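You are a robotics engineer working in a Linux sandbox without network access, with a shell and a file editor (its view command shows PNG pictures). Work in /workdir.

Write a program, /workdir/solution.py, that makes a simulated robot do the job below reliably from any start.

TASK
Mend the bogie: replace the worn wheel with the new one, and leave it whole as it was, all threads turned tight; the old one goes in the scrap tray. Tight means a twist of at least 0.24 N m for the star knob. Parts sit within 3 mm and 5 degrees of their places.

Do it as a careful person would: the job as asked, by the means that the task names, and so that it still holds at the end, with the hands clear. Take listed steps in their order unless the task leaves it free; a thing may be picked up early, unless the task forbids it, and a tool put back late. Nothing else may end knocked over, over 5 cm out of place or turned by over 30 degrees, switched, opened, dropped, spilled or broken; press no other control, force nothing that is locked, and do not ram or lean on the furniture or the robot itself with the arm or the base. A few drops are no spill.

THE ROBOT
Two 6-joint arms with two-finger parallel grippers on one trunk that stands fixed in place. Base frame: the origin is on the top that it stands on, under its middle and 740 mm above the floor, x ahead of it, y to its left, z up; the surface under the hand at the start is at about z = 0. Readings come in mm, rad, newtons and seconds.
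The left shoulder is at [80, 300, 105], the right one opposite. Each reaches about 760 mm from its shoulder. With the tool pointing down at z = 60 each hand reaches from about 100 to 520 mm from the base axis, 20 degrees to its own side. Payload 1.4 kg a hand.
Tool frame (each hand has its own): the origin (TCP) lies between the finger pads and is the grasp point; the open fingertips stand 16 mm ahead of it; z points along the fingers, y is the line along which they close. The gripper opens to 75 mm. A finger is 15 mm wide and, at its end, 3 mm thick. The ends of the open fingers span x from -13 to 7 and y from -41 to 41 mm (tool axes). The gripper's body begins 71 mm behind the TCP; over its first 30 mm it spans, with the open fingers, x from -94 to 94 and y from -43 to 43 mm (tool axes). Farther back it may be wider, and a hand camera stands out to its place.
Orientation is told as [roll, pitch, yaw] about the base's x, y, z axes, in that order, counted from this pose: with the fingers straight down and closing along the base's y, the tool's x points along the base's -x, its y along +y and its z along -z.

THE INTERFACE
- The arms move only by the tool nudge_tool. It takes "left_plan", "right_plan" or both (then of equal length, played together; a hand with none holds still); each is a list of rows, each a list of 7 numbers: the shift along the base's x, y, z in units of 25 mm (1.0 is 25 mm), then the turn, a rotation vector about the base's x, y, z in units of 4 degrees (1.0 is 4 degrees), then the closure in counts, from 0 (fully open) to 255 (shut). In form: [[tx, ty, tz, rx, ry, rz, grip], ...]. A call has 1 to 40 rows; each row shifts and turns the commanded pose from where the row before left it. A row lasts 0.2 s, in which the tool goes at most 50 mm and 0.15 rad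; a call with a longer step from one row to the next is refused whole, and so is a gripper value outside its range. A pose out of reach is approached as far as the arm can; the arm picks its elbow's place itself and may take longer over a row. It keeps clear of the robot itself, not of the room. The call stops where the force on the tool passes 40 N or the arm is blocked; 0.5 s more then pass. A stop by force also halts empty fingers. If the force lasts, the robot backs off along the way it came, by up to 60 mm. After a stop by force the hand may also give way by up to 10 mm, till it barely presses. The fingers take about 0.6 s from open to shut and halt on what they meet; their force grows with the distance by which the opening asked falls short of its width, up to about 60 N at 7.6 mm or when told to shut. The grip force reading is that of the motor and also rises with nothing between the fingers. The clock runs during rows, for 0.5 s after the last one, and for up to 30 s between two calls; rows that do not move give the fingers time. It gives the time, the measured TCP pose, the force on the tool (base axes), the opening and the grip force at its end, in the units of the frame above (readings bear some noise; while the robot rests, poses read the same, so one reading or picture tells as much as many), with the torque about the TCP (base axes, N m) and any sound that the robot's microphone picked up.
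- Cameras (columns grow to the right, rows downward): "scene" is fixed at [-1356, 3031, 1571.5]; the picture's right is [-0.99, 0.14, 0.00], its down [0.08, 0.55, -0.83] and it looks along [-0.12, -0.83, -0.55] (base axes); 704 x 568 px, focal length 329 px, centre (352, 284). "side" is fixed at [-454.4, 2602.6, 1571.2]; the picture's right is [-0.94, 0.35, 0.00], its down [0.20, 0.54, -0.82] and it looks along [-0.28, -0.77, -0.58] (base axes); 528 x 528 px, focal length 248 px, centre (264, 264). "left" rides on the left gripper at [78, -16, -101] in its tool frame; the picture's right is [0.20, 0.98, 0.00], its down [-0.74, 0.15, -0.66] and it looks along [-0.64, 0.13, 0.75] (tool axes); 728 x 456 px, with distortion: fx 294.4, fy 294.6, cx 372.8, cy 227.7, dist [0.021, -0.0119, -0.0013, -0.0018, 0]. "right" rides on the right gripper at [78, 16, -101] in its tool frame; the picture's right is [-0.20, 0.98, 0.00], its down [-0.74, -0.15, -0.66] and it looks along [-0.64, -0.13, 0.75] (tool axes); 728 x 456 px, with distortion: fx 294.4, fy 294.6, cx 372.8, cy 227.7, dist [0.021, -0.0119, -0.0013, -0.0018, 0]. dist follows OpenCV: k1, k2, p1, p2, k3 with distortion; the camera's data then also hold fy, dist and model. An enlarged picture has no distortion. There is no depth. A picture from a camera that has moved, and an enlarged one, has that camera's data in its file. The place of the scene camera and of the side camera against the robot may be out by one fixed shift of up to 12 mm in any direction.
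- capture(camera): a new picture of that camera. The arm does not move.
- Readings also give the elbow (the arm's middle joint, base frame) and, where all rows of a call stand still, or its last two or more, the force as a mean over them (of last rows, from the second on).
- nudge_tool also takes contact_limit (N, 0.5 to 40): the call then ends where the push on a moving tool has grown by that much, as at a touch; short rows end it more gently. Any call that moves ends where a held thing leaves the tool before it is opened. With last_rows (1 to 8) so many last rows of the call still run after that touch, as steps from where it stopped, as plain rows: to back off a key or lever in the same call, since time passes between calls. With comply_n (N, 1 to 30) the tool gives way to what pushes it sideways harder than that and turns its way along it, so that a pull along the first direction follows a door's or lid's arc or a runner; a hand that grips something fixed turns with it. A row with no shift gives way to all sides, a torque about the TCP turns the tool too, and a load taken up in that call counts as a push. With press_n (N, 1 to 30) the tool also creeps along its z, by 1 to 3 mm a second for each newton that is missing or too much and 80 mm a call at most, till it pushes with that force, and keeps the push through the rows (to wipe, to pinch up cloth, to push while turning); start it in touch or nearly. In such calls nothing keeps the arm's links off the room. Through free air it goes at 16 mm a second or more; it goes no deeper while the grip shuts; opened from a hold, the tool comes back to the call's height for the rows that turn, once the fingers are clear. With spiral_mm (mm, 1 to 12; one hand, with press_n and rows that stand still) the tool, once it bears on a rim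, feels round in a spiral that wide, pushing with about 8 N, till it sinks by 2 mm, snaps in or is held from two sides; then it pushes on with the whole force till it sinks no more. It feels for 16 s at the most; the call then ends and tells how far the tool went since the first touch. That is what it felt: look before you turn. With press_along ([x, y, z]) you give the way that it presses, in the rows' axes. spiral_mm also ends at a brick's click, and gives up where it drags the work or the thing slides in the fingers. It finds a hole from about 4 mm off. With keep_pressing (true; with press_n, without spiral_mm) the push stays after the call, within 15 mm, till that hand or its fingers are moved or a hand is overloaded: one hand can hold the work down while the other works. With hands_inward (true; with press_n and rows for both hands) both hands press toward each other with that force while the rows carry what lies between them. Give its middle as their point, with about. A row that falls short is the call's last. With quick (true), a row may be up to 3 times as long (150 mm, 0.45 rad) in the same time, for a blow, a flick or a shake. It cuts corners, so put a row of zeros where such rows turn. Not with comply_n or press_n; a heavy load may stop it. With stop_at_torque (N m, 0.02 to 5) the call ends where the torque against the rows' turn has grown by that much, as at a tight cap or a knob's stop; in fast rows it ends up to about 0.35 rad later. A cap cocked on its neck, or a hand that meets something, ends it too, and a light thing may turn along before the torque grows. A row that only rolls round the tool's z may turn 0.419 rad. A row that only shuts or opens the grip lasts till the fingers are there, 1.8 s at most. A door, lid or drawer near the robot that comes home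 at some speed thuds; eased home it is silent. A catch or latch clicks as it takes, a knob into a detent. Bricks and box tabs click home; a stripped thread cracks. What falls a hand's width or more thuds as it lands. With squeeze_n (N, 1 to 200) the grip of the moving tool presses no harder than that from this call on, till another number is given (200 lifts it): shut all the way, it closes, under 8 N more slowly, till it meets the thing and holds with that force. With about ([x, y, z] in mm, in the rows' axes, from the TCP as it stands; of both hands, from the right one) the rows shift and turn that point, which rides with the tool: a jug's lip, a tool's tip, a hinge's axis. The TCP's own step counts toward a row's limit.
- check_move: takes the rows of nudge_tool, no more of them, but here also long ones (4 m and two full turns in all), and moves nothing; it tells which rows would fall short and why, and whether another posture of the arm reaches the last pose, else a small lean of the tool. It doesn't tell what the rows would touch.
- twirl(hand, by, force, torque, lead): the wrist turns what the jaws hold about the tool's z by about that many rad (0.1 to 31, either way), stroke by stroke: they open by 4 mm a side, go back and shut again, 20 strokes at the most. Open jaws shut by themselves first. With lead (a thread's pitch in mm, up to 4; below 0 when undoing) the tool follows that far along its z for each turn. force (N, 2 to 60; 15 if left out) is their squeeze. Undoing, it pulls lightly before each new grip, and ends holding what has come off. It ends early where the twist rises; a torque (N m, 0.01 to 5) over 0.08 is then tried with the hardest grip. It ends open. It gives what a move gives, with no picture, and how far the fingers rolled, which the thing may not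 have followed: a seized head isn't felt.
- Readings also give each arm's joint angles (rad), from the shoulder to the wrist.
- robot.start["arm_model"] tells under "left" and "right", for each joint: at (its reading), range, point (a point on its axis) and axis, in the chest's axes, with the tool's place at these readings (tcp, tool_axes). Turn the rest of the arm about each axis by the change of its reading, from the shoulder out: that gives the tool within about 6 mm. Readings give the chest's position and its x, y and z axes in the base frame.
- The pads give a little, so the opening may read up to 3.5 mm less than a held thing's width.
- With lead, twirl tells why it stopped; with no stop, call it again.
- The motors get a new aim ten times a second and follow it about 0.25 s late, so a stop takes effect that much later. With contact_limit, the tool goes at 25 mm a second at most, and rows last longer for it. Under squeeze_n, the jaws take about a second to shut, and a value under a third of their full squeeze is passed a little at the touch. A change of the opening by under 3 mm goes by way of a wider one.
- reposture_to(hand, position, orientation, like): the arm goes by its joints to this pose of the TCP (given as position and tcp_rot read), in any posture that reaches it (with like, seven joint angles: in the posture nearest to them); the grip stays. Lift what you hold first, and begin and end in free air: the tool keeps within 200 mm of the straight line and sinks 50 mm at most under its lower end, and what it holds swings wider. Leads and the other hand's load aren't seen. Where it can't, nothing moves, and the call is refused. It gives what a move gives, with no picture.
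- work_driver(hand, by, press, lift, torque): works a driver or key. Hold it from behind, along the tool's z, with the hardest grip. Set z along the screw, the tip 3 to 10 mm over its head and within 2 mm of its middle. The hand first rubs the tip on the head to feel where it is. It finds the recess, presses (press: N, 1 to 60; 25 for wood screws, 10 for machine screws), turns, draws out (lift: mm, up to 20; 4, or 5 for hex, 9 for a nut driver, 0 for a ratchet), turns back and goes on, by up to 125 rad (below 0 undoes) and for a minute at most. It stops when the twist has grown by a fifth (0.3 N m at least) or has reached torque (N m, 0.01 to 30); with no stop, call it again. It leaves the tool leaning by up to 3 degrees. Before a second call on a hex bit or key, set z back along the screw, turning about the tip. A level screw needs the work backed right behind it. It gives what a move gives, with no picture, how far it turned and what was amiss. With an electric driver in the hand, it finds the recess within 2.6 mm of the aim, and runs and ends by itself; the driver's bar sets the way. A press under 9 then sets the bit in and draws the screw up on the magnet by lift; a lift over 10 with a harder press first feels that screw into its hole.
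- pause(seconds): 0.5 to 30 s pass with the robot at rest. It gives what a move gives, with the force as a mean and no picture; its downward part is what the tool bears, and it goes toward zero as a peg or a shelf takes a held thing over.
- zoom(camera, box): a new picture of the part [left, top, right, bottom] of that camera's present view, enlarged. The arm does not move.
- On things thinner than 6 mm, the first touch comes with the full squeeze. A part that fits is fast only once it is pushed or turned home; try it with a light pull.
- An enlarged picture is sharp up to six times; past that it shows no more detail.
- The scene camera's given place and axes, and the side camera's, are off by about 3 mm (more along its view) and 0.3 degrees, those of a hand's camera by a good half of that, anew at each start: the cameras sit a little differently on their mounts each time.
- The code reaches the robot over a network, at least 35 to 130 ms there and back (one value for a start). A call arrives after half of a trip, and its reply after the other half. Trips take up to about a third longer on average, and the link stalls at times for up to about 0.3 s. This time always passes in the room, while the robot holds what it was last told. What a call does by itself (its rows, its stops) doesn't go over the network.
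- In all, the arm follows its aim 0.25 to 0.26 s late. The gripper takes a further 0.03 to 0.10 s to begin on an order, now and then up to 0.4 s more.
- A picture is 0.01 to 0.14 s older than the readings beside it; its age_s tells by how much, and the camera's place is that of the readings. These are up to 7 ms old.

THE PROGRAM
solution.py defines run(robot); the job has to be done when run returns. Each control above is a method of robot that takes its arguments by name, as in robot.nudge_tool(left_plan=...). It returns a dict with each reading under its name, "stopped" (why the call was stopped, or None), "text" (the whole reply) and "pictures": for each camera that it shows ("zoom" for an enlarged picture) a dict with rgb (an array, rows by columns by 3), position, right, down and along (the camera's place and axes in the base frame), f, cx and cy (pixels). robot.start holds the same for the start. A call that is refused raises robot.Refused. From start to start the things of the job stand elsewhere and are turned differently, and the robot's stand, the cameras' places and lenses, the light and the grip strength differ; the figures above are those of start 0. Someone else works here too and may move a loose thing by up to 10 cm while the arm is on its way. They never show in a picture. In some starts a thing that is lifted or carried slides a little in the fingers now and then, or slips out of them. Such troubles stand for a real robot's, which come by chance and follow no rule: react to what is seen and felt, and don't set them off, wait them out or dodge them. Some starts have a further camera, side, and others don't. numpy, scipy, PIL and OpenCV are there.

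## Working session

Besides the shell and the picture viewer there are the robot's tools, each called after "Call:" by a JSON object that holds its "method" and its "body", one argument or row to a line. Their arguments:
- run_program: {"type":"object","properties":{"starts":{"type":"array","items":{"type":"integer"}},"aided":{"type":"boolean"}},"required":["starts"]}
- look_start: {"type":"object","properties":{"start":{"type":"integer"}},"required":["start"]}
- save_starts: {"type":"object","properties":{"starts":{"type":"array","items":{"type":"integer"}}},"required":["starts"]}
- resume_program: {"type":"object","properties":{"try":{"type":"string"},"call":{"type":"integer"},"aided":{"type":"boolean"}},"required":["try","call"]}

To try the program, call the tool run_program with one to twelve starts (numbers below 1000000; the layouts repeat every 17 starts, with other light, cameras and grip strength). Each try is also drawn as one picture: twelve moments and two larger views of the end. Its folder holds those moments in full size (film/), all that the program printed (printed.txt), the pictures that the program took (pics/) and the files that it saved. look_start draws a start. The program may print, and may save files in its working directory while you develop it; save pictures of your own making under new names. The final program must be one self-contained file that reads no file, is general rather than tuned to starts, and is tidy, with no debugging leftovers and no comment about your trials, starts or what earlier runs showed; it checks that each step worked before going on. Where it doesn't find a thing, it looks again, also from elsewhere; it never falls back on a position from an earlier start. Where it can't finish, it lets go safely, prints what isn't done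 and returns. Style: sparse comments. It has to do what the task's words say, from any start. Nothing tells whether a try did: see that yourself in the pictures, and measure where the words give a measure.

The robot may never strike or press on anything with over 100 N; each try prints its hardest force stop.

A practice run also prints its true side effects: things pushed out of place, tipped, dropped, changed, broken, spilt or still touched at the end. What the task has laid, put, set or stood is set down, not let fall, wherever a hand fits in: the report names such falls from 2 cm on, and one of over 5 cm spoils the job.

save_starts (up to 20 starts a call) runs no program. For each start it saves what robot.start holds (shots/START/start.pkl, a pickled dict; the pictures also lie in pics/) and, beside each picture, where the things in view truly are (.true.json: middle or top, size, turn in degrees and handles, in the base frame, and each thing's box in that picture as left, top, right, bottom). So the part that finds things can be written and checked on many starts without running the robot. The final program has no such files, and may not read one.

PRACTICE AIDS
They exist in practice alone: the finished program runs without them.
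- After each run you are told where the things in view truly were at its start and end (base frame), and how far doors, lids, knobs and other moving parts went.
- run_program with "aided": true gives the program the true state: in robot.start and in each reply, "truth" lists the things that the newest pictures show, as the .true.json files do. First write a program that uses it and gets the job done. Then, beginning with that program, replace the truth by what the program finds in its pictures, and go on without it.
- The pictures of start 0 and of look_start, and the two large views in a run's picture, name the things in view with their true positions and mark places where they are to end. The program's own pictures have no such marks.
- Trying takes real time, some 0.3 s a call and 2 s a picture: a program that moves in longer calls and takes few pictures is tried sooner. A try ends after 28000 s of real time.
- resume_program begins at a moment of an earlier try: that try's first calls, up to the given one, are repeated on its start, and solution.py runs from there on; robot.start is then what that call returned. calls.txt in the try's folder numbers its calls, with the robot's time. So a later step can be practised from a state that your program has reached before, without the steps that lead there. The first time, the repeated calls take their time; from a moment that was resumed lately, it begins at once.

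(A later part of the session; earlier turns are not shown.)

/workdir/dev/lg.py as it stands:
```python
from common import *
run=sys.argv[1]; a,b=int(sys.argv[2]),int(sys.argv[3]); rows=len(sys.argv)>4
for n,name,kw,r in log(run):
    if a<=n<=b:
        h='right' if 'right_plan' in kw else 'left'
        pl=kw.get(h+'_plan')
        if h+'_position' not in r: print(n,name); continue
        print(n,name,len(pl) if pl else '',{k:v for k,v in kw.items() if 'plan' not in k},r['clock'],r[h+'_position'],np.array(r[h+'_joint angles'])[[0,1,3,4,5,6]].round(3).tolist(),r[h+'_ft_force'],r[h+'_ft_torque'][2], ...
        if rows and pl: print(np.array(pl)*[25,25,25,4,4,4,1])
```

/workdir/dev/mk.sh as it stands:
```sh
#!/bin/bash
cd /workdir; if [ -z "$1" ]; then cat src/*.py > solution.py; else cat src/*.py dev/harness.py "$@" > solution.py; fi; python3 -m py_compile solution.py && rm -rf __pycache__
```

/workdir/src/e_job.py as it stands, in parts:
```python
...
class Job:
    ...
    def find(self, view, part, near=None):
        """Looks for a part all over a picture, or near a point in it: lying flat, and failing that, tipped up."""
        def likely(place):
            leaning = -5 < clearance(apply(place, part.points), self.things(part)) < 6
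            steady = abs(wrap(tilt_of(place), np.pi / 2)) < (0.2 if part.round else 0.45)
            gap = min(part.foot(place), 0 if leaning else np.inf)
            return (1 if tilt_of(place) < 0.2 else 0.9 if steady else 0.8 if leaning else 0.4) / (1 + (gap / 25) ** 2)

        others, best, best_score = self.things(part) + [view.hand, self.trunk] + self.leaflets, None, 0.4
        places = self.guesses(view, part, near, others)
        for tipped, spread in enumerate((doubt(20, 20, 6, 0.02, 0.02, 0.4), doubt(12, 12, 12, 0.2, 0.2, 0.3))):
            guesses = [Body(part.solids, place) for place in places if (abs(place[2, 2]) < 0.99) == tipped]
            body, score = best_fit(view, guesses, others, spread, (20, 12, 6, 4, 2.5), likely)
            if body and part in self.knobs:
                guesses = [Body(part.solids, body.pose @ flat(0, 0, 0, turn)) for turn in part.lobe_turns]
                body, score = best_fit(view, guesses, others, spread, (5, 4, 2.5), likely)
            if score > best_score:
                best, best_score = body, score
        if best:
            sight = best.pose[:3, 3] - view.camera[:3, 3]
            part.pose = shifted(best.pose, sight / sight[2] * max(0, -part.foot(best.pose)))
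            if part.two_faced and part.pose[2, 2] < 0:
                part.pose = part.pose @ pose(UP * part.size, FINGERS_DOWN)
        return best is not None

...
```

```bash
cd /workdir && sed -n 400,760p src/e_job.py
```

```text
        self.ready(arm)
        self.travel(arm, part.above(grasp, 22))
        if not self.confirm(arm, part, doubt(8, 8, 7, 0.03, 0.03, 0.3)):
            return self.search(part)
        return arm if norm(between(before, part.pose)[:3]) < 15 else None

    def reach_down(self, arm, part, grasp, *way, **options):
        """Brings the fingers down on both sides of a part, as wide open as the room allows."""
        across = part.across(grasp)
        room = clearance(apply(grasp, hand_points(across + 14)), self.things(part))
        opening = min(across + np.clip(room + 7, 13, 22), WIDE_OPEN)
        arm.move(*way, raised(grasp, 10), grasp, opening=opening, **options)
        for _ in range(3):
            if norm(between(grasp, arm.tool) * (1, 1, 1, 30, 30, 30)) < 7.5 and arm.settle(grasp):
                return
            arm.move(part.above(arm.tool, 9), part.above(grasp, 9))
            arm.settle(part.above(grasp, 9))
            arm.move(grasp, stride=5)
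        part.missed.append(grasp)
        raise Failed(f"the fingers don't get round the {part.name}")

    def pick(self, arm, part, lean=0.0):
        grasp = self.grasp(arm, part, lean)
        self.reach_down(arm, part, grasp, *self.way(arm, part.above(grasp, 18))[1:-1])
        arm.follow([arm.q], opening=0, touching=True)
        if not self.lift(arm, part) and tilt_of(part.pose) > 0.15:
            arm.move(grasp, stride=5, touching=True)
            self.release(arm)
            part.fallen, part.missed = True, part.missed + [grasp]
            raise Failed(f"the {part.name} has turned in the fingers")
        part.missed = []

    def lift(self, arm, part):
        """Lifts what the fingers have shut on clear of the table or its stud; lets go of what doesn't come."""
        arm.held, arm.hold = part, inv(arm.tool) @ part.pose
        self.check_hold(arm)
        rise = max(self.headroom(arm, arm.tool, 14), (STUD_TOP + 12 - part.pose[2, 3]) * part.on_stud())
        target, on_stud = raised(arm.tool, rise), part.on_stud()
        arm.move(target, stride=8, touching=True)
        if on_stud and target[2, 3] - arm.tool[2, 3] > 9:
            arm.held = None
            raise Failed(f"the {part.name} doesn't come free")
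        return self.inspect_hold(arm)

    def release(self, arm):
        """Opens, rises, and tells whether the part is seen to have stayed."""
        part, arm.held = arm.held, None
        arm.move(raised(arm.tool, max(30, STUD_TOP + 28 - arm.tool[2, 3] if part.on_stud() else 0)),
                 stride=15, opening=part.across(arm.tool) + 14)
        return self.confirm(arm, part, doubt(4, 4, 3, 0.03, 0.03, 0.2))

    def set_down(self, arm, target):
        part, place = arm.held, target @ arm.hold
        self.travel(arm, raised(target, 14))
        self.inspect_hold(arm)
        target = shifted(target, place[:3, 3] - (target @ arm.hold)[:3, 3])
        arm.move(raised(target, -3), stride=5, touching=True)
        if arm.tool[2, 3] - target[2, 3] > 16:
            self.bare[norm(self.cells - place[:3, 3]) < 40] = False
            raise Failed(f"the {part.name} doesn't come down")
        if not self.release(arm) or tilt_of(part.pose) > 0.15:
            part.fallen = True
            if not self.examine(arm, part):
                self.search(part)

    def stances(self, arm):
        """The held part's attitudes, as nearly upright as the table lets the hand bring it, with their costs."""
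        def cost(axes):
            return 300 * tilt_of(axes) + 900 * abs(axes[2, 0]) * (not arm.held.round)

        held, found = FINGERS_DOWN @ arm.hold[:3, :3], []
        for limit in (0.65, 0.8):
            if tilt_of(held) < limit + 0.04:
                return found + [(0, rot(UP * yaw_of(arm.held.pose)))]
            best = min(rot(circle(limit, 0, 72)) @ held, key=cost)
            found.append((cost(best), best))
        return found

    def free_spot(self, arm):
        """A pose that sets the held part on bare mat, with room around it and well within the working arm's reach."""
        part, choices, stances = arm.held, [], self.stances(arm)
        things = self.things(part) + [self.trunk]
        spots = self.cells[self.bare & (apply(inv(self.fixed[0].pose), self.cells)[:, 1] < 0)]
        costs = 0.8 * norm(spots[:, :2] - part.xy) + np.maximum(0, 200 - norm(spots))
        for one in {arm, self.arm}:
            reach = one.reach(spots)
            costs += 2.5 * np.abs(reach - np.clip(reach, 200 if part.round else 250, 340)) + 20 * np.maximum(0, 185 - reach)
        for i in np.argsort(costs):
            covered = self.cells[~self.bare & (norm(self.cells - spots[i]) < 100)]
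            for (cost, axes), turn in product(stances, np.arange(12) * np.pi / 6):
                place = part.resting(spots[i], rot(UP * turn) @ axes)
                target = place @ inv(arm.hold)
                spin = abs(wrap(yaw_of(target) - arm.bearing(spots[i])))
                if spin < 2 and not np.all(np.abs(apply(inv(place), covered)) < part.size / 2 + 10, axis=1).any():
                    room = clearance(apply(place, part.points), things)
                    if room > 25:
                        choices.append((costs[i] + cost + 15 * spin + 4 * max(0, 40 - room), target))
            if len(choices) > 800:
                break
        return self.easiest(arm, choices, part)

    # ------------------------------------------------------------ the knobs' threads

    def on_knob(self, knob, spin, lift=0.0):
        xy = knob.seat[:2, 3]
        upright = fingers_down(xy, knob.pose[2, 3] + knob.grip + lift, self.arm.bearing(xy)) @ pose(-PADS)
        return flat(*xy, 0, spin) @ flat(*-xy) @ self.arm.leaned(upright, knob.lean)

    def spin(self, knob):
        return wrap(yaw_of(self.arm.tool) - self.arm.bearing(knob.xy))

    def stroke(self, knob, sense):
        """Picks the lean at which the hand can swing round a knob, and gives the ends of that swing.

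        It begins where the fingers come down clear of the guard's grip block."""
        spins, block = sense * np.linspace(-2.3, 2.3, 93), Body(self.guard.solids[1:2], self.guard.seat)
        hand = hand_points(knob.width + 13)
        for knob.lean in np.arange(0, 0.4, 0.04):
            reached = np.array([self.arm.posture(self.on_knob(knob, spin, 25)) is not None for spin in spins])
            if reached[np.abs(spins) < 1.2].all():
                spins = spins[reached]
                gaps = [clearance(apply(self.on_knob(knob, spin, -knob.over_seat()), hand), [block]) for spin in spins]
                return spins[np.argmax(0.7 * np.minimum(gaps, 4.5) - sense * spins)], spins[-1]
        raise Failed(f"the {knob.name} is out of reach")

    def regrip(self, knob, spin):
        """Opens, swings back over the knob and comes down on it again."""
        way = [self.on_knob(knob, s, 20) for s in (self.spin(knob), spin, spin, spin)]
        self.reach_down(self.arm, knob, self.on_knob(knob, spin), *way, quick=True)

    def turn(self, knob, spin, lean_on=0.0, pull=0.0, **options):
        """Shuts on the knob and turns it along its thread, aiming lean_on mm too low, and pull mm up at the end."""
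        arm, start = self.arm, self.spin(knob)
        spins = np.linspace(start, spin, int(abs(spin - start) / 0.33) + 2)[1:]
        way = [self.on_knob(knob, s, (s - start) * PITCH / (2 * np.pi) - lean_on) for s in spins]
        done = arm.move(*way, raised(way[-1], pull), opening=0 if arm.opening else None, touching=True, **options)
        if abs(arm.width - knob.width) > 6:
            raise Failed(f"the fingers have lost the {knob.name}")
        knob.screw_by(self.spin(knob) - start)
        return done

    def gauge(self, knob):
        """Measures from above how high a knob stands on its stud."""
        self.travel(self.arm, self.on_knob(knob, np.clip(self.spin(knob), -1.2, 1.2), 29))
        if not self.confirm(self.arm, knob, doubt(1, 1, 4, 0.02, 0.02, 0.5)):
            raise Failed(f"the {knob.name} isn't seen on its stud")
        knob.pose = flat(*knob.seat[:2, 3], max(knob.pose[2, 3], KNOB_SEAT), yaw_of(knob.pose))

    def unscrew(self, knob):
        first, last = self.stroke(knob, 1)
        self.gauge(knob)
        for _ in np.arange(0, MOST_TURN, last - first):
            self.regrip(knob, first)
            before = self.arm.tool[2, 3]
            self.turn(knob, last, pull=11, quick=True)
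            rise = self.arm.tool[2, 3] - before
            if rise > 5.5:
                knob.pose = raised(knob.pose, rise - 1)
                return self.lift(self.arm, knob)
        raise Failed(f"the {knob.name} doesn't come off")

    def tighten(self, knob):
        """Runs a knob down, fast only where its thread is known to be free, then twists it tight in small steps."""
        arm = self.arm
        self.fit(knob)
        first, last = self.stroke(knob, -1)
        self.gauge(knob)
        for _ in np.arange(0, MOST_TURN, first - last):
            self.regrip(knob, first)
            self.turn(knob, last, lean_on=1.5, quick=bool(knob.free_thread > 1.2), stop_at_torque=0.25)
            while arm.torque[2] < TIGHT and self.spin(knob) > last + 0.2:
                here, ahead = (arm.route([self.on_knob(knob, self.spin(knob) - by)])[-1] for by in (0, 0.1))
                if not arm.send([arm.aim + ahead - here]):
                    raise Failed(f"the hand was stopped on the {knob.name}")
                knob.screw_by(-0.1)
            if arm.torque[2] >= TIGHT:
                # The fingers open under the twist, so that nothing turns the knob back.
                arm.send([arm.aim] * 2, opening=knob.width + 14)
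                arm.move(raised(arm.tool, 29))
                self.gauge(knob)
                if knob.over_seat() > 2:
                    raise Failed(f"the {knob.name} binds before it is home")
                return
        raise Failed(f"the {knob.name} doesn't come tight")

    # ------------------------------------------------------------ the steps

    def take(self, part, lean=0.0):
        """Gets a part squarely into the working hand, first bringing it over or standing it up if need be."""
        if part in self.knobs and part.on_stud():
            return self.unscrew(part)
        for _ in range(9):
            arm = self.approach(part)
            if arm:
                self.pick(arm, part, lean * (arm is self.arm))
                slant = tilt_of(FINGERS_DOWN @ arm.hold[:3, :3])
                if arm is self.arm and -0.15 < slant - lean < 0.25 and part.across(arm.tool) == part.width:
                    return
                self.set_down(arm, self.free_spot(arm))
        raise Failed(f"the {part.name} can't be taken squarely")

    def lay_aside(self, part):
        if part.pose[2, 3] > 10 or clearance(apply(part.pose, part.points), self.fixed) < 5:
            self.take(part)
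            self.set_down(self.arm, self.free_spot(self.arm))

    def in_tray(self, part):
        x, y, z = apply(inv(self.tray.pose), part.middle)
        return max(abs(x), abs(y)) < 50 and z < 35

    def scrap(self, part):
        arm, tray = self.arm, self.tray
        if self.in_tray(part):
            return
        self.take(part, self.lean_for(arm, part, np.r_[tray.xy + 20 * unit(arm.shoulder - tray.xy), 10]))
        for _ in range(4):
            swing, before = arm.bearing(tray.xy) - yaw_of(arm.tool), tray.pose
            target = self.easiest(arm, [(np.hypot(x, y) + 15 * abs(spin),
                                         flat(*apply(tray.pose, (x, y, 4)), yaw_of(part.pose) + swing + spin) @ inv(arm.hold))
                                        for x in (-26, -13, 0, 13, 26) for y in (-26, -13, 0, 13, 26)
                                        for spin in np.linspace(-1.6, 1.6, 9)], part)
            self.travel(arm, raised(target, 45))
            if not self.confirm(arm, tray, doubt(12, 12, 6, 0.02, 0.02, 0.1), None):
                self.search(tray)
            elif norm(between(before, tray.pose)[:3]) < 5:
                self.set_down(arm, target)
                break
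        if arm.held or not self.in_tray(part):
            raise Failed(f"the {part.name} isn't in the tray")

    def line_up(self, part, rim, tolerance):
        """Trims the hand till a picture shows that a dip of the shoulder will bring the part to this pose."""
        arm, seen = self.arm, False
        for _ in range(25):
            point = arm.hold[:3, 3]
            height = part.pose[2, 3] - rim[2, 3]
            miss = between(arm.truly(arm.dipped(point, height))[0] @ arm.hold, rim)[[0, 1, 5]] * (1, 1, not part.round)
            size = max(norm(miss[:2]), abs(miss[2]) * 70)
            if size > 4 or not 1 < height < 8.5:
                arm.move(raised(rim, 4.5) @ inv(arm.hold))
            elif size > tolerance + 0.15 * seen:
                arm.follow([arm.q + arm.by_wrist(point, *miss)])
            elif seen:
                return
            else:
                self.inspect_hold(arm)
            seen = size <= tolerance and 1 < height < 8.5

    def ease_over(self, part, rim, tolerance):
        """Gets the held part's hole past the end of a stud or axle, trying again a little aside where it sits up."""
        arm = self.arm
        arm.move(raised(rim, 4.5) @ inv(arm.hold), stride=6)
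        if not self.inspect_hold(arm):
            raise Failed(f"the {part.name} isn't seen in the fingers")
        for k in range(10):
            aside = 0.45 * np.sqrt(k) * np.array([np.cos(2.4 * k), np.sin(2.4 * k)])
            self.line_up(part, rim @ flat(*aside, 0, 0.005 * np.sin(1.3 * k)), tolerance)
            hover = arm.q
            arm.follow([arm.dipped(arm.hold[:3, 3], part.pose[2, 3] - rim[2, 3] + 7.5)], touching=True)
            self.check_hold(arm)
            if part.pose[2, 3] < rim[2, 3] - 3:
                return
            arm.follow([hover])
        raise Failed(f"the {part.name} doesn't go over its stud")

    def fit(self, part):
        """Slides a part down over its stud or studs."""
        arm = self.arm
        depth = THREAD if part in self.knobs else 0.0
        if part.on_stud() and part.over_seat() < depth + 2.5:
            return
        self.take(part)
        rim = raised(part.seat, STUD_TOP - part.seat[2, 3])
        if part.round:
            start = yaw_of(part.pose) - yaw_of(rim) + arm.bearing(rim[:3, 3]) - yaw_of(arm.tool)
            turns = [(10 * abs(spin - 0.3), start + spin) for spin in np.linspace(-2, 2, 21)]
        else:
            turns = [(0, 0), (300, np.pi)]
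        choices = [(cost + 400 * lean, arm.leaned(rim @ flat(0, 0, 12, turn) @ inv(arm.hold), lean))
                   for cost, turn in turns for lean in (0, 0.05, 0.1)]
        target = self.easiest(arm, choices, part)
        rim = flat(*rim[:3, 3], yaw_of(target @ arm.hold))
        self.travel(arm, target)
        self.ease_over(part, rim, 0.9 if part is self.new else 0.4)
        if part is self.new:
            self.ease_over(part, raised(rim, GUARD_SEAT - STUD_TOP), 0.4)
        arm.move(raised(rim, part.seat[2, 3] + depth - 3 - STUD_TOP) @ inv(arm.hold), stride=5, touching=True)
        self.check_hold(arm)
        if part.over_seat() > depth + 4:
            raise Failed(f"the {part.name} doesn't go all the way down")
        part.free_thread = depth
        if not (self.release(arm) and part.on_stud() and part.over_seat() < depth + 2.5):
            raise Failed(f"the {part.name} doesn't sit in its place")

    def clear_hand(self, arm):
        """After a mishap, sets down what a hand holds, then opens and raises it."""
        if arm.held:
            self.lift(arm, arm.held)
            self.set_down(arm, self.free_spot(arm))
        if arm.tool[2, 3] < 105 or arm.width < 25:
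            arm.move(raised(arm.tool, max(0, 115 - arm.tool[2, 3])), stride=15,
                     opening=np.clip(arm.width + 14, 48, WIDE_OPEN))

    def attempt(self, step, part):
        for tried in range(MOST_TRIES):
            try:
                if tried:
                    for arm in self.arms:
                        self.clear_hand(arm)
                    part.fallen |= not part.on_stud()
                    self.search(part)
                return step(part)
            except Failed as error:
                if tried == MOST_TRIES - 1 or isinstance(error, Lost):
                    raise
                print(f"Trying again: {error}.")

    def steps(self):
        return ([(self.lay_aside, part, f"take off the {part.name}") for part in self.knobs + [self.guard]]
                + [(self.scrap, self.worn, "put the worn wheel in the scrap tray")]
                + [(self.fit, part, f"fit the {part.name}") for part in [self.new, self.guard] + self.knobs[::-1]]
                + [(self.tighten, knob, f"screw the {knob.name} tight") for knob in self.knobs])

    def leave(self):
        """Ends with both hands empty and away from the work."""
        for arm in self.arms:
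            for tries_left in range(2, -1, -1):
                try:
                    if arm.held and not tries_left:
                        drop = arm.held.pose[2, 3] - self.landed(arm.held, arm.held.pose, -UP)[2, 3]
                        arm.move(raised(arm.tool, -max(drop, 0)), stride=5, touching=True)
                        self.release(arm)
                    self.clear_hand(arm)
                    self.retire(arm)
                    break
                except Failed as error:
                    print(f"While clearing the {arm.side} hand: {error}.")


def run(robot):
    job, steps = Job(robot), []
    try:
        job.find_bogie()
        steps = job.steps()
        job.search(job.new, job.tray)
        while steps:
            job.attempt(*steps[0][:2])
            steps.pop(0)
        print("Done: the new wheel is in, both knobs are tight and the worn wheel is in the scrap tray.")
    except (Failed, robot.Refused) as error:
        print(f"Stopped: {error}. Not done:", "; ".join(words for _, _, words in steps) or "the whole job")
    job.leave()
```

```bash
cd /workdir && sed -i 's/+ self.leaflets, None, 0.4$/+ self.leaflets, None, 0.45/' src/e_job.py && grep -n "None, 0.45" src/e_job.py && dev/mk.sh dev/full.py && cp solution.py /tmp/sol_033.py && cp -r src /tmp/src_033 && cat dev/full.py dev/harness.py dev/drop.py && df -h /workdir | tail -1
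```

```text
153:        others, best, best_score = self.things(part) + [view.hand, self.trunk] + self.leaflets, None, 0.45

RESUME=None
_track=track; _best=best_fit; R=None; CUR={}
def track(view,body,others,spread,reaches=(16,8,4,2.5)):
    sh=_track(view,body,others,spread,reaches); body.share=sh
    if CUR.get('n')!=R.n: CUR.update(n=R.n,b=[])
    CUR['b'].append(body); overlay(view,CUR['b'],f'o{R.n:03}.jpg'); return sh
def note(*a):
    with open('trace.txt','a') as f: print(R.n,*a,file=f)
def best_fit(*a):
    b,sc=_best(*a); CUR['score']=(round(float(sc),2),round(float(getattr(b,'share',0)),2),len(a[1])); return b,sc
def pz(T): return f'{T[:3,3].round(1)} yaw {np.degrees(yaw_of(T)):.1f} tilt {np.degrees(tilt_of(T)):.1f}' if T is not None else None
def wrapm(cls,name,after):
    f=getattr(cls,name)
    def g(s,*a,**k):
        pre=(R.n,a[0].tool if a and isinstance(a[0],Arm) else None); r=f(s,*a,**k); after(s,r,pre,*a,**k); return r
    setattr(cls,name,g)
def near(p): return [t[1:] for t in truth(R,p.name.split()[-1]) if p.pose is None or norm(t[1][:2]-p.xy)<45]
wrapm(Job,'look',lambda s,r,pre,arm,box=None: note('look',arm.side[0],r.anchored,round(getattr(CUR['b'][-1],'share',0),2),(between(pre[1],arm.tool)*DEG).round(1)))
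wrapm(Job,'confirm',lambda s,r,pre,arm,p,*a: note('  confirm',p.name,r,CUR['score'],pz(p.pose),near(p)))
wrapm(Job,'find',lambda s,r,pre,v,p,*a: note('  find',p.name,r,CUR['score'],pz(p.pose),near(p),round(time.process_time())))
wrapm(Job,'turn',lambda s,r,pre,k,*a,**kw: note('turn',r,R.last['clock'],'over',round(k.over_seat(),2),'spin',round(s.spin(k),2),(between(s.on_knob(k,s.spin(k)),s.arm.tool)*DEG).round(1),s.arm.force,s.arm.torque[2],s.arm.width,near(k)))
wrapm(Arm,'settle',lambda s,r,pre,T,*a,**k: R.n>pre[0] and note('  settle',r,R.n-pre[0],(between(T,s.tool)*DEG).round(1)))
def _fl(s,r,pre,path,opening=None,touching=False,**k):
    if path and not touching:
        with open('lag.txt','a') as f: _print(R.n,s.side[0],'miss',((s.q-path[-1])*1000).round(),'aim',((s.aim-s.q)*1000).round(),between(s.truly(path[-1])[0],s.tool)[:3].round(1),k,file=f)
wrapm(Arm,'follow',_fl)
wrapm(Job,'reach_down',lambda s,r,pre,*a,**k: R.n>pre[0]+2 and note('  reach_down',R.n-pre[0]))
wrapm(Job,'line_up',lambda s,r,pre,p,rim,tol: note('  line_up',R.n-pre[0],(between(rim,p.pose)*DEG).round(1)))
wrapm(Job,'ease_over',lambda s,r,pre,p,rim,tol: note('  eased',R.n-pre[0],(between(rim,p.pose)*DEG).round(1),s.arm.force))
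def run(robot):
    pickle.dump({k:v for k,v in robot.start.items() if k!='pictures'},open('begin.pkl','wb'))
    global R
    R=robot=Rec(robot); t0=time.time(); job=None
    try:
        if RESUME: job,first=load(robot,*RESUME)
        else:
            job=Job(robot); job.find_bogie(); note('flaws',job.arm.flaws*np.r_[[1000]*12,1,1,1]); job.search(job.new,job.tray); first=0
        for i,(step,part,words) in enumerate(job.steps()):
            if i<first: continue
            CUR['step']=i; dump(robot,(job,i)); note('STEP',words); job.attempt(step,part)
        print('done')
    except Failed as e: print('FAILED',e,robot.n)
    finally:
        robot.save(); print('real',round(time.time()-t0),'cpu',round(time.process_time()))
    job.leave()
_print=print
def print(*a,**k):
    _print(*a,**k)
    if 'file' not in k: note('PRINT',*a)

# ---- dev harness
import pickle, time, os, sys
np.set_printoptions(precision=2,suppress=True,linewidth=190)
DEG=np.array([1,1,1,57.3,57.3,57.3])
STD=('stops so far','clock','left_','right_','chest','left joints','right joints')
class Rec:
    def __init__(s,robot): s._r=robot; s.start=robot.start; s.Refused=robot.Refused; s.log=[]; s.n=0; s.verbose=False
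    def __getattr__(s,name):
        if name.startswith('__'): raise AttributeError(name)
        def f(**kw):
            t0=time.time(); r=getattr(s._r,name)(**kw); s.n+=1; r['real']=time.time()-t0
            r2=dict(r); r2['pictures']={k:{**v,'rgb':cv2.imencode('.png',v['rgb'])[1]} for k,v in r['pictures'].items()}
            s.log.append((s.n,name,kw,r2)); s.last=r
            ex=[l for l in r['text'].split('\n') if l and not l.startswith(STD)]
            if name not in('capture','zoom','check_move') and (ex or r['stopped']) and 'every row is' not in r['text'] and 'torque grew' not in r['text']: print(f'  [{s.n}]',' | '.join(ex).replace('; the commanded pose is now the measured one','').replace('hand out of reach, approached as far as the arm can','')[:200])
            return r
        return f
    def save(s): pickle.dump(s.log,open('log.pkl','wb'))
def brief(a): return f'tool {a.tool[:3,3]} tilt {np.degrees(unrot(a.tool[:3,:3]@FINGERS_DOWN))} F {a.force} w {a.width} lag {((a.aim-a.q)*1000).round()}'
def truth(robot,*names):
    return [(t['name'],t['centre'],t['yaw'],t['tilt']) for t in robot.last.get('truth',[]) if 'centre' in t and any(n in t['name'] for n in names)]
def overlay(v,bodies,name):
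    im=v.rgb.clip(0,255).astype('u1')
    for b in bodies:
        if not hasattr(b,'debug'): continue
        local,found,normals,w,miss=b.debug[:5]
        for p,m,ww in zip(found-normals*miss[:,None],miss,w):
            q=tuple(int(x) for x in np.clip(p*16,-1e6,1e6))
            cv2.circle(im,q,12,(0,0,255) if ww<.1 else (0,255,255) if abs(m)<1.2 else (255,0,255),-1,cv2.LINE_AA,4)
    cv2.imwrite(name,im[::-1,::-1,::-1])

class _P(pickle.Pickler):
    def persistent_id(s,o):
        if isinstance(o,Rec): return 'robot'
        if (isinstance(o,type) or callable(o) and hasattr(o,'__code__')) and globals().get(getattr(o,'__name__',''))is o and o.__module__==__name__: return o.__name__
class _U(pickle.Unpickler):
    def persistent_load(s,n): return s.robot if n=='robot' else globals()[n]
def dump(robot,obj):
    with open(f's{robot.n:03}.pkl','wb') as f: _P(f).dump(obj)
def load(robot,run,n):
    u=_U(open(f'/workdir/runs/{run}/s{n:03}.pkl','rb')); u.robot=robot; robot.n=n; return u.load()

# drop things on purpose during carries, to practise the recovery
_rng=np.random.default_rng(int(os.getcwd().split('start')[-1])); _DROPS=set(_rng.choice(9,2,replace=False)); _cnt=[0]
_travel=Job.travel
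def _tr(s,arm,target):
    if arm.held and norm(between(arm.tool,target)[:2])>40:
        _cnt[0]+=1
        if _cnt[0]-1 in _DROPS:
            path=arm.route(s.way(arm,target)); k=int(_rng.uniform(0.1,0.95)*len(path))
            orig=arm.robot
            class X:
                def nudge_tool(_,**kw):
                    key=arm.side+'_plan'; rows=[list(r) for r in kw[key]]
                    if len(rows)<40: rows[-1][6]=rows[-2][6]=round(255*(1-(arm.width+8)/75))
                    return orig.nudge_tool(**{**kw,key:rows})
            tilt=0
            path=path[:k+1]
            if tilt:
                q=arm.posture(arm.leaned(raised(arm.truly(path[-1])[0],10+30*tilt*(arm.held is s.guard)),tilt))
                if q is not None: path+=[path[-1]+(q-path[-1])*u for u in np.linspace(0.1,1,10)]
            if len(path)>4: arm.follow(path[:-3]); path=path[-3:]
            arm.robot=X(); arm.follow(path+[path[-1]]*(len(path)<2)); arm.robot=orig
            arm.follow([arm.q],opening=0,touching=True)
            print('DROPPED',arm.held.name,R.n,arm.held.pose[:3,3].round(),round(tilt,2))
            dump(R,(s,CUR['step']))
            s.check_hold(arm)
    return _travel(s,arm,target)
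Job.travel=_tr
/dev/vda        252G  9.6G   72G  12% /
```

Call:
{"method": "run_program", "body": {
  "starts": [33,50,71,72,73,74,75,76,77,78,80,87],
  "aided": true
}}

```text
start 33: the program ran to its end; ended at 672 s after 287 calls; force stops 0; side effects: none; picture: runs/034_start33/film.png
truly, at the start (base frame, mm): wheel middle [309.0, 248.0, 38.0], turned -90.0 degrees; scrap tray top [309.0, 480.0, 4.0], turned -90.0 degrees; scrap tray middle [309.0, 480.0, 18.0], turned -90.0 degrees; leaflet middle [581.0, 70.0, 133.0], turned -79.0 degrees
truly, at the end (base frame, mm): wheel middle [309.0, 248.0, 38.0], turned -90.0 degrees; wheel middle [309.0, 152.0, 38.0], turned 180.0 degrees; wheel guard middle [309.0, 201.0, 65.0], turned -90.0 degrees; star knob middle [309.0, 248.0, 70.0], turned -30.0 degrees; star knob middle [309.0, 152.0, 70.0], turned -149.0 degrees; worn wheel middle [308.0, 479.0, 17.0], turned -37.0 degrees; scrap tray top [309.0, 480.0, 4.0], turned -90.0 degrees; scrap tray middle [309.0, 480.0, 18.0], turned -90.0 degrees; leaflet middle [581.0, 70.0, 133.0], turned -79.0 degrees
done
real 940 cpu 61

start 50: the simulator could not run this start; take another

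start 71: the program ran to its end; ended at 767 s after 366 calls; force stops 0; side effects: none; picture: runs/034_start71/film.png
truly, at the start (base frame, mm): wheel middle [309.0, 198.0, 38.0], turned -90.0 degrees; wheel middle [145.0, -151.0, 13.0], turned -65.0 degrees; wheel guard middle [309.0, 150.0, 65.0], turned -90.0 degrees; star knob middle [309.0, 198.0, 70.0], turned -90.0 degrees; star knob middle [309.0, 102.0, 70.0], turned -90.0 degrees; worn wheel middle [309.0, 102.0, 38.0], turned -90.0 degrees; scrap tray top [309.0, 430.0, 4.0], turned -90.0 degrees; scrap tray middle [309.0, 430.0, 18.0], turned -90.0 degrees; leaflet middle [579.0, 105.0, 133.0], turned -83.0 degrees
truly, at the end (base frame, mm): wheel middle [309.0, 198.0, 38.0], turned -90.0 degrees; wheel middle [309.0, 102.0, 38.0], turned -8.0 degrees; wheel guard middle [309.0, 151.0, 65.0], turned -90.0 degrees; star knob middle [309.0, 198.0, 70.0], turned -154.0 degrees; star knob middle [309.0, 102.0, 70.0], turned -30.0 degrees; worn wheel middle [309.0, 432.0, 17.0], turned -42.0 degrees; scrap tray top [309.0, 430.0, 4.0], turned -90.0 degrees; scrap tray middle [309.0, 430.0, 18.0], turned -90.0 degrees
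Trying again: the guard isn't in the fingers.
done
real 1096 cpu 74

start 72: the program ran to its end; ended at 662 s after 259 calls; force stops 0; side effects: none; picture: runs/034_start72/film.png
truly, at the start (base frame, mm): wheel middle [430.0, 199.0, 13.0], turned 34.0 degrees; scrap tray top [309.0, 430.0, 4.0], turned -90.0 degrees; scrap tray middle [309.0, 430.0, 18.0], turned -90.0 degrees; leaflet middle [638.0, 241.0, 133.0], turned -83.0 degrees
truly, at the end (base frame, mm): wheel middle [309.0, 198.0, 38.0], turned -90.0 degrees; wheel middle [309.0, 102.0, 38.0], turned 24.0 degrees; wheel guard middle [308.0, 150.0, 65.0], turned -90.0 degrees; star knob middle [309.0, 198.0, 70.0], turned -128.0 degrees; star knob middle [309.0, 102.0, 70.0], turned -3.0 degrees; worn wheel middle [310.0, 431.0, 17.0], turned -42.0 degrees; scrap tray top [309.0, 430.0, 4.0], turned -90.0 degrees; scrap tray middle [309.0, 430.0, 18.0], turned -90.0 degrees
done
real 925 cpu 57

start 73: the program ran to its end; ended at 715 s after 307 calls; force stops 0; side effects: none; picture: runs/034_start73/film.png
truly, at the start (base frame, mm): wheel middle [95.0, 67.0, 13.0], turned -2.0 degrees; wheel guard middle [259.0, 150.0, 65.0], turned -90.0 degrees; scrap tray top [259.0, 430.0, 4.0], turned -90.0 degrees; scrap tray middle [259.0, 430.0, 18.0], turned -90.0 degrees; leaflet middle [577.0, 137.0, 133.0], turned -91.0 degrees
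truly, at the end (base frame, mm): wheel middle [259.0, 198.0, 38.0], turned -90.0 degrees; wheel middle [259.0, 102.0, 38.0], turned -9.0 degrees; wheel guard middle [259.0, 150.0, 65.0], turned -90.0 degrees; star knob middle [259.0, 198.0, 70.0], turned 172.0 degrees; star knob middle [259.0, 102.0, 70.0], turned -57.0 degrees; worn wheel middle [260.0, 434.0, 17.0], turned -27.0 degrees; scrap tray top [259.0, 430.0, 4.0], turned -90.0 degrees; scrap tray middle [259.0, 430.0, 18.0], turned -90.0 degrees; leaflet middle [577.0, 137.0, 133.0], turned -91.0 degrees
done
real 1010 cpu 63

start 74: the program ran to its end; ended at 703 s after 298 calls; force stops 0; side effects: none; picture: runs/034_start74/film.png
truly, at the start (base frame, mm): wheel middle [309.0, 198.0, 38.0], turned -90.0 degrees; wheel middle [159.0, -167.0, 13.0], turned -30.0 degrees; wheel guard middle [309.0, 150.0, 65.0], turned -90.0 degrees; star knob middle [309.0, 198.0, 70.0], turned -90.0 degrees; star knob middle [309.0, 102.0, 70.0], turned -90.0 degrees; worn wheel middle [309.0, 102.0, 38.0], turned -90.0 degrees; scrap tray top [309.0, 430.0, 4.0], turned -90.0 degrees; leaflet middle [575.0, 214.0, 133.0], turned -80.0 degrees; scrap tray middle [309.0, 430.0, 18.0], turned -90.0 degrees
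truly, at the end (base frame, mm): wheel middle [309.0, 198.0, 38.0], turned -90.0 degrees; wheel middle [309.0, 102.0, 38.0], turned 83.0 degrees; wheel guard middle [309.0, 150.0, 65.0], turned -90.0 degrees; star knob middle [309.0, 198.0, 70.0], turned -121.0 degrees; star knob middle [309.0, 102.0, 70.0], turned 177.0 degrees; worn wheel middle [309.0, 431.0, 17.0], turned -40.0 degrees; scrap tray top [309.0, 430.0, 4.0], turned -90.0 degrees; scrap tray middle [309.0, 430.0, 18.0], turned -90.0 degrees; leaflet middle [575.0, 214.0, 133.0], turned -80.0 degrees
done
real 974 cpu 67

start 75: the program ran to its end; ended at 719 s after 293 calls; force stops 0; side effects: none; picture: runs/034_start75/film.png
truly, at the start (base frame, mm): wheel middle [323.0, -197.0, 13.0], turned -62.0 degrees; scrap tray top [309.0, 430.0, 4.0], turned -90.0 degrees; leaflet middle [514.0, 141.0, 133.0], turned -90.0 degrees; scrap tray middle [309.0, 430.0, 18.0], turned -90.0 degrees
truly, at the end (base frame, mm): wheel middle [309.0, 198.0, 38.0], turned -90.0 degrees; wheel middle [309.0, 102.0, 38.0], turned 49.0 degrees; wheel guard middle [309.0, 150.0, 65.0], turned -90.0 degrees; star knob middle [309.0, 198.0, 70.0], turned -126.0 degrees; star knob middle [309.0, 102.0, 70.0], turned 167.0 degrees; scrap tray middle [309.0, 430.0, 18.0], turned -90.0 degrees; leaflet middle [514.0, 141.0, 133.0], turned -90.0 degrees
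done
real 978 cpu 67

start 76: the program ran to its end; ended at 707 s after 293 calls; force stops 0; side effects: none; picture: runs/034_start76/film.png
truly, at the start (base frame, mm): wheel middle [394.0, 169.0, 38.0], turned -135.0 degrees; wheel guard middle [360.0, 135.0, 65.0], turned -135.0 degrees; star knob middle [394.0, 169.0, 70.0], turned -135.0 degrees; scrap tray top [558.0, 333.0, 4.0], turned -135.0 degrees; scrap tray middle [558.0, 333.0, 18.0], turned -135.0 degrees; leaflet middle [638.0, 0.0, 133.0], turned -147.0 degrees
truly, at the end (base frame, mm): wheel middle [394.0, 169.0, 38.0], turned -135.0 degrees; wheel middle [326.0, 101.0, 38.0], turned -12.0 degrees; wheel guard middle [360.0, 135.0, 65.0], turned -135.0 degrees; star knob middle [394.0, 169.0, 70.0], turned -155.0 degrees; star knob middle [326.0, 101.0, 70.0], turned -147.0 degrees; worn wheel middle [559.0, 331.0, 17.0], turned 173.0 degrees; scrap tray middle [558.0, 333.0, 18.0], turned -135.0 degrees
done
real 960 cpu 69

start 77: the program ran to its end; ended at 659 s after 266 calls; force stops 0; side effects: none; picture: runs/034_start77/film.png
truly, at the start (base frame, mm): wheel middle [259.0, 248.0, 38.0], turned -90.0 degrees; wheel middle [150.0, 205.0, 13.0], turned -49.0 degrees; wheel guard middle [259.0, 200.0, 65.0], turned -90.0 degrees; star knob middle [259.0, 248.0, 70.0], turned -90.0 degrees; star knob middle [259.0, 152.0, 70.0], turned -90.0 degrees; worn wheel middle [259.0, 152.0, 38.0], turned -90.0 degrees; scrap tray top [259.0, 480.0, 4.0], turned -90.0 degrees; leaflet middle [496.0, 166.0, 133.0], turned -72.0 degrees; scrap tray middle [259.0, 480.0, 18.0], turned -90.0 degrees
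truly, at the end (base frame, mm): wheel middle [259.0, 248.0, 38.0], turned -90.0 degrees; wheel middle [259.0, 152.0, 38.0], turned -75.0 degrees; wheel guard middle [259.0, 200.0, 65.0], turned -90.0 degrees; star knob middle [259.0, 248.0, 70.0], turned -63.0 degrees; star knob middle [259.0, 152.0, 70.0], turned -157.0 degrees; worn wheel middle [256.0, 478.0, 17.0], turned -31.0 degrees; scrap tray top [259.0, 480.0, 4.0], turned -90.0 degrees; scrap tray middle [259.0, 480.0, 18.0], turned -90.0 degrees; leaflet middle [496.0, 166.0, 133.0], turned -72.0 degrees
done
real 910 cpu 59

start 78: the program ran to its end; ended at 698 s after 302 calls; force stops 0; side effects: none; picture: runs/034_start78/film.png
truly, at the start (base frame, mm): wheel middle [259.0, 198.0, 38.0], turned -90.0 degrees; wheel guard middle [259.0, 150.0, 65.0], turned -90.0 degrees; scrap tray top [259.0, 430.0, 4.0], turned -90.0 degrees; scrap tray middle [259.0, 430.0, 18.0], turned -90.0 degrees; leaflet middle [519.0, 17.0, 133.0], turned -89.0 degrees
truly, at the end (base frame, mm): wheel middle [259.0, 198.0, 38.0], turned -90.0 degrees; wheel middle [259.0, 102.0, 38.0], turned -67.0 degrees; wheel guard middle [259.0, 151.0, 65.0], turned -90.0 degrees; star knob middle [259.0, 198.0, 70.0], turned -120.0 degrees; star knob middle [259.0, 102.0, 70.0], turned -68.0 degrees; worn wheel middle [257.0, 434.0, 17.0], turned -27.0 degrees; scrap tray top [259.0, 430.0, 4.0], turned -90.0 degrees; scrap tray middle [259.0, 430.0, 18.0], turned -90.0 degrees; leaflet middle [519.0, 17.0, 133.0], turned -89.0 degrees
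done
real 965 cpu 60

start 80: the program ran to its end; ended at 730 s after 321 calls; force stops 0; side effects: none; picture: runs/034_start80/film.png
truly, at the start (base frame, mm): wheel middle [418.0, -126.0, 13.0], turned -4.0 degrees; scrap tray top [309.0, 430.0, 4.0], turned -90.0 degrees; leaflet middle [583.0, 262.0, 133.0], turned -90.0 degrees; scrap tray middle [309.0, 430.0, 18.0], turned -90.0 degrees
truly, at the end (base frame, mm): wheel middle [309.0, 198.0, 38.0], turned -90.0 degrees; wheel middle [309.0, 102.0, 38.0], turned 126.0 degrees; wheel guard middle [309.0, 150.0, 65.0], turned -90.0 degrees; star knob middle [309.0, 198.0, 70.0], turned -106.0 degrees; star knob middle [309.0, 102.0, 70.0], turned 163.0 degrees; worn wheel middle [309.0, 431.0, 17.0], turned -44.0 degrees; scrap tray top [309.0, 430.0, 4.0], turned -90.0 degrees; scrap tray middle [309.0, 430.0, 18.0], turned -90.0 degrees; leaflet middle [583.0, 262.0, 133.0], turned -90.0 degrees
done
real 1045 cpu 78

start 87: the program ran to its end; ended at 742 s after 305 calls; force stops 0; side effects: none; picture: runs/034_start87/film.png
truly, at the start (base frame, mm): wheel middle [448.0, 91.0, 38.0], turned 180.0 degrees; wheel middle [25.0, 109.0, 13.0], turned -112.0 degrees; wheel guard middle [400.0, 91.0, 65.0], turned -180.0 degrees; star knob middle [448.0, 91.0, 70.0], turned -180.0 degrees; worn wheel middle [352.0, 91.0, 38.0], turned 180.0 degrees; scrap tray top [680.0, 91.0, 4.0], turned -180.0 degrees; leaflet middle [427.0, -123.0, 133.0], turned -171.0 degrees; scrap tray middle [680.0, 91.0, 18.0], turned -180.0 degrees
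truly, at the end (base frame, mm): wheel middle [448.0, 91.0, 38.0], turned 180.0 degrees; wheel middle [352.0, 91.0, 38.0], turned -148.0 degrees; wheel guard middle [401.0, 91.0, 65.0], turned 180.0 degrees; star knob middle [448.0, 91.0, 70.0], turned -70.0 degrees; star knob middle [352.0, 91.0, 70.0], turned 149.0 degrees; worn wheel middle [672.0, 91.0, 17.0], turned -163.0 degrees; scrap tray top [681.0, 91.0, 4.0], turned -180.0 degrees; leaflet middle [427.0, -123.0, 133.0], turned -171.0 degrees
done
real 981 cpu 66
```

```bash
cd /workdir; ls -d runs/033* ; for d in runs/033*; do echo "== $d"; cat $d/printed.txt | cut -c1-200; done 2>/dev/null | head -150; grep -n -B6 -A25 "PRINT" runs/034_start71/trace.txt | cut -c1-220 | head -80
```

```text
== runs/033*
109-175   eased 21 [-0.4  0.6 -4.9  1.3  1.3 -2.2] [-1.  -0.7  0. ]
110-178 look l True 0.86 [ 0.1 -0.4 -0.2 -0.2  0.   0.1]
111-178   confirm new wheel True (0.78, 0.95, 1) [317.3 103.5  24.9] yaw -33.6 tilt 0.2 [([309.0, 102.0, 38.0], -8.0, 0)]
112-178 STEP fit the guard
113-181 look l True 0.71 [ 0.4  1.1  0.2  0.1 -0.   0. ]
114-181   confirm guard True (0.86, 0.99, 1) [231.2   0.    0.2] yaw 152.8 tilt 0.4 [([219.0, 3.0, 13.0], 150.0, 0)]
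115:185 PRINT Trying again: the guard isn't in the fingers.
116-187 look l True 0.86 [-0.4 -0.8 -0.1 -0.1  0.  -0.1]
117-187   find guard True (0.83, 0.98, 10) [231.8   0.1   1.8] yaw 152.8 tilt 1.1 [([219.0, 3.0, 13.0], 150.0, 0)] 48
118-190 look l True 0.74 [-0.8 -0.2 -0.5 -0.1  0.1 -0.1]
119-190   find guard True (0.73, 1.0, 10) [230.5   0.1   2.3] yaw 153.1 tilt 0.4 [([219.0, 3.0, 13.0], 150.0, 0)] 51
120-193 look l True 0.71 [ 1.4  1.1  0.5  0.1 -0.1  0.1]
121-193   confirm guard True (0.86, 0.99, 1) [231.2   0.1   0.5] yaw 153.1 tilt 0.5 [([219.0, 3.0, 13.0], 150.0, 0)]
122-198 look l False 0.38 [-0.7 -0.7 -0.1 -0.1  0.1 -0.1]
123-198   confirm guard True (0.82, 0.99, 1) [230.5   1.6  13.6] yaw 153.2 tilt 0.2 [([218.0, 5.0, 26.0], 150.0, 0)]
124-202 look l True 0.89 [ 0.2 -0.3  0.5 -0.1 -0.  -0.1]
125-202   confirm guard True (0.86, 0.93, 1) [316.8 152.3  79.7] yaw -86.9 tilt 3.4 [([310.0, 151.0, 93.0], -90.0, 2)]
126-205 look l True 0.91 [ 0.4 -0.3 -0.3 -0.1 -0.1  0.1]
127-205   confirm guard True (0.86, 0.93, 1) [315.6 151.7  79.8] yaw -87.3 tilt 2.8 [([309.0, 151.0, 93.0], -91.0, 2)]
128-209 look l True 0.91 [-0.   0.   0.2  0.  -0.  -0. ]
129-209   confirm guard True (0.86, 0.93, 1) [315.1 151.6  79.9] yaw -86.9 tilt 2.8 [([308.0, 151.0, 93.0], -90.0, 2)]
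130-209   line_up 7 [ 0.3 -0.1  3.4  1.1 -2.6  0.2]
131-215 look l True 0.92 [ 0.2 -0.  -0.2 -0.  -0.1  0. ]
132-215   confirm guard True (0.91, 0.97, 1) [316.  152.2  82.9] yaw -86.9 tilt 0.9 [([310.0, 151.0, 96.0], -90.0, 2)]
133-215   line_up 4 [ 1.   0.1  6.4 -0.8 -0.4 -0.1]
134-216   eased 16 [-0.3  0.5 -6.7  0.1  2.2  0.2] [-1.8  1.4 -2.4]
135-219 look l True 0.85 [ 0.2  0.4 -0.1  0.  -0.   0.1]
136-219   confirm guard True (0.85, 0.92, 1) [314.9 151.9  51.5] yaw -86.8 tilt 0.6 [([309.0, 151.0, 65.0], -90.0, 0)]
137-219 STEP fit the left knob
138-222 look l True 0.6 [-1.7  0.   0.5  0.1  0.2  0. ]
139-222   confirm left knob True (0.79, 0.95, 3) [230.  192.3   0.8] yaw 165.3 tilt 0.6 [([227.0, 194.0, 9.0], 162.0, 0)]
140-227 look l False 0.46 [ 1.  -0.1 -0.3 -0.  -0.  -0. ]
--
194-351 turn True 726.1 over 0.45 spin -2.09 [-1.2  0.  -0.9 -1.9 -0.9 -0. ] [ 2.3 -1.   3.5] 0.06 32.1 [([309.0, 198.0, 72.0], 172.0, 0)]
195-353   settle True 1 [ 1.1 -0.7  1.8 -0.   0.1  0.2]
196-355 turn True 744.1 over 0.0 spin -2.1 [ 0.7  1.   1.5  0.1 -1.   0. ] [ 1.1 -1.3  3.1] 0.04 32.1 [([309.0, 198.0, 71.0], -64.0, 0)]
197-357 turn False 754.9 over 0.0 spin 0.71 [-1.8 -1.5 -2.2 -0.2  0.7  0. ] [ 0.7  1.5 -0.1] -0.1 32.5 [([309.0, 198.0, 70.0], -138.0, 0)]
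198-365 look l True 0.94 [-0.9  0.3  0.9 -0.2  0.1 -0.1]
199-365   confirm left knob True (0.65, 0.83, 3) [312.2 199.6  61.8] yaw -150.7 tilt 0.2 [([309.0, 198.0, 70.0], -154.0, 0)]
200:365 PRINT done
201:365 PRINT real 1096 cpu 74ls: cannot access 'runs/033*': No such file or directory
```

```bash
cd /workdir && ls runs | sed 's/_start.*//' | sort | uniq -c | tail -5; OMP_NUM_THREADS=1 python3 dev/lg.py 034_start71 181 187 r | cut -c1-260 | head -70
```

```text
      8 029
     12 030
      8 031
     12 032
     11 034
181 zoom
182 check_move
183 nudge_tool 9 {} 403.5 [216.3, 12.5, 32.3] [1.154, 0.374, 1.747, 1.026, 1.529, -0.855] [0.7, -0.6, 0.3] -0.06 53.8 
[[  2.4    1.45  12.86  -1.11  -0.95   0.81  31.  ]
 [  0.     0.     0.     0.     0.     0.    71.  ]
 [ -0.     0.    -0.    -0.    -0.     0.    71.  ]
 [  2.75  -0.09 -14.65   1.36  -0.53   1.17  71.  ]
 [  0.05   0.36  -2.48   0.22   0.02   0.08  71.  ]
 [  0.     0.     0.     0.     0.     0.    71.  ]
 [ -0.28   0.64 -18.95   0.     0.    -0.    71.  ]
 [ -0.1    0.22  -7.46   0.    -0.     0.    71.  ]
 [ -0.05   0.11  -2.48  -0.    -0.     0.    71.  ]]
184 nudge_tool 3 {} 404.9 [216.0, 11.6, 32.8] [1.154, 0.372, 1.747, 1.025, 1.527, -0.855] [-0.3, -0.2, -1.0] 0.0 31.4 
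[[  0.     0.     0.     0.     0.     0.    71.  ]
 [  0.     0.     0.     0.     0.     0.   255.  ]
 [  0.48  -4.62  12.84  -1.81  -0.13  -0.37 255.  ]]
185 nudge_tool 3 {} 406.0 [215.3, 13.4, 48.8] [1.154, 0.349, 1.714, 1.082, 1.525, -0.855] [0.2, -0.1, -2.1] -0.07 0.9 
[[  0.47  -2.64  19.22  -1.14  -0.54   0.   255.  ]
 [ -0.08   0.19   5.64  -0.    -0.    -0.   255.  ]
 [ -0.04   0.09   1.88   0.     0.    -0.   255.  ]]
186 nudge_tool 8 {} 408.6 [215.6, 14.4, 113.8] [1.152, 0.312, 1.503, 1.328, 1.525, -0.857] [-0.5, 0.3, -3.0] 0.01 47.5 
[[ -1.38   3.35 -10.23   0.99   0.61  -0.01 255.  ]
 [  0.     0.     0.     0.     0.     0.    92.  ]
 [  0.68  -1.52  23.92  -1.14  -0.51   0.    92.  ]
 [ -0.21   0.47  12.94   0.     0.     0.    92.  ]
 [ -0.21   0.48  12.94  -0.     0.     0.    92.  ]
 [ -0.21   0.48  12.93  -0.    -0.    -0.    92.  ]
 [ -0.14   0.31   9.69  -0.    -0.    -0.    92.  ]
 [ -0.08   0.18   3.23   0.     0.    -0.    92.  ]]
187 capture
```

```bash
cd /workdir && dev/mk.sh dev/full.py dev/drop.py && cp solution.py /tmp/sol_035.py
```

```text
(no output)
```

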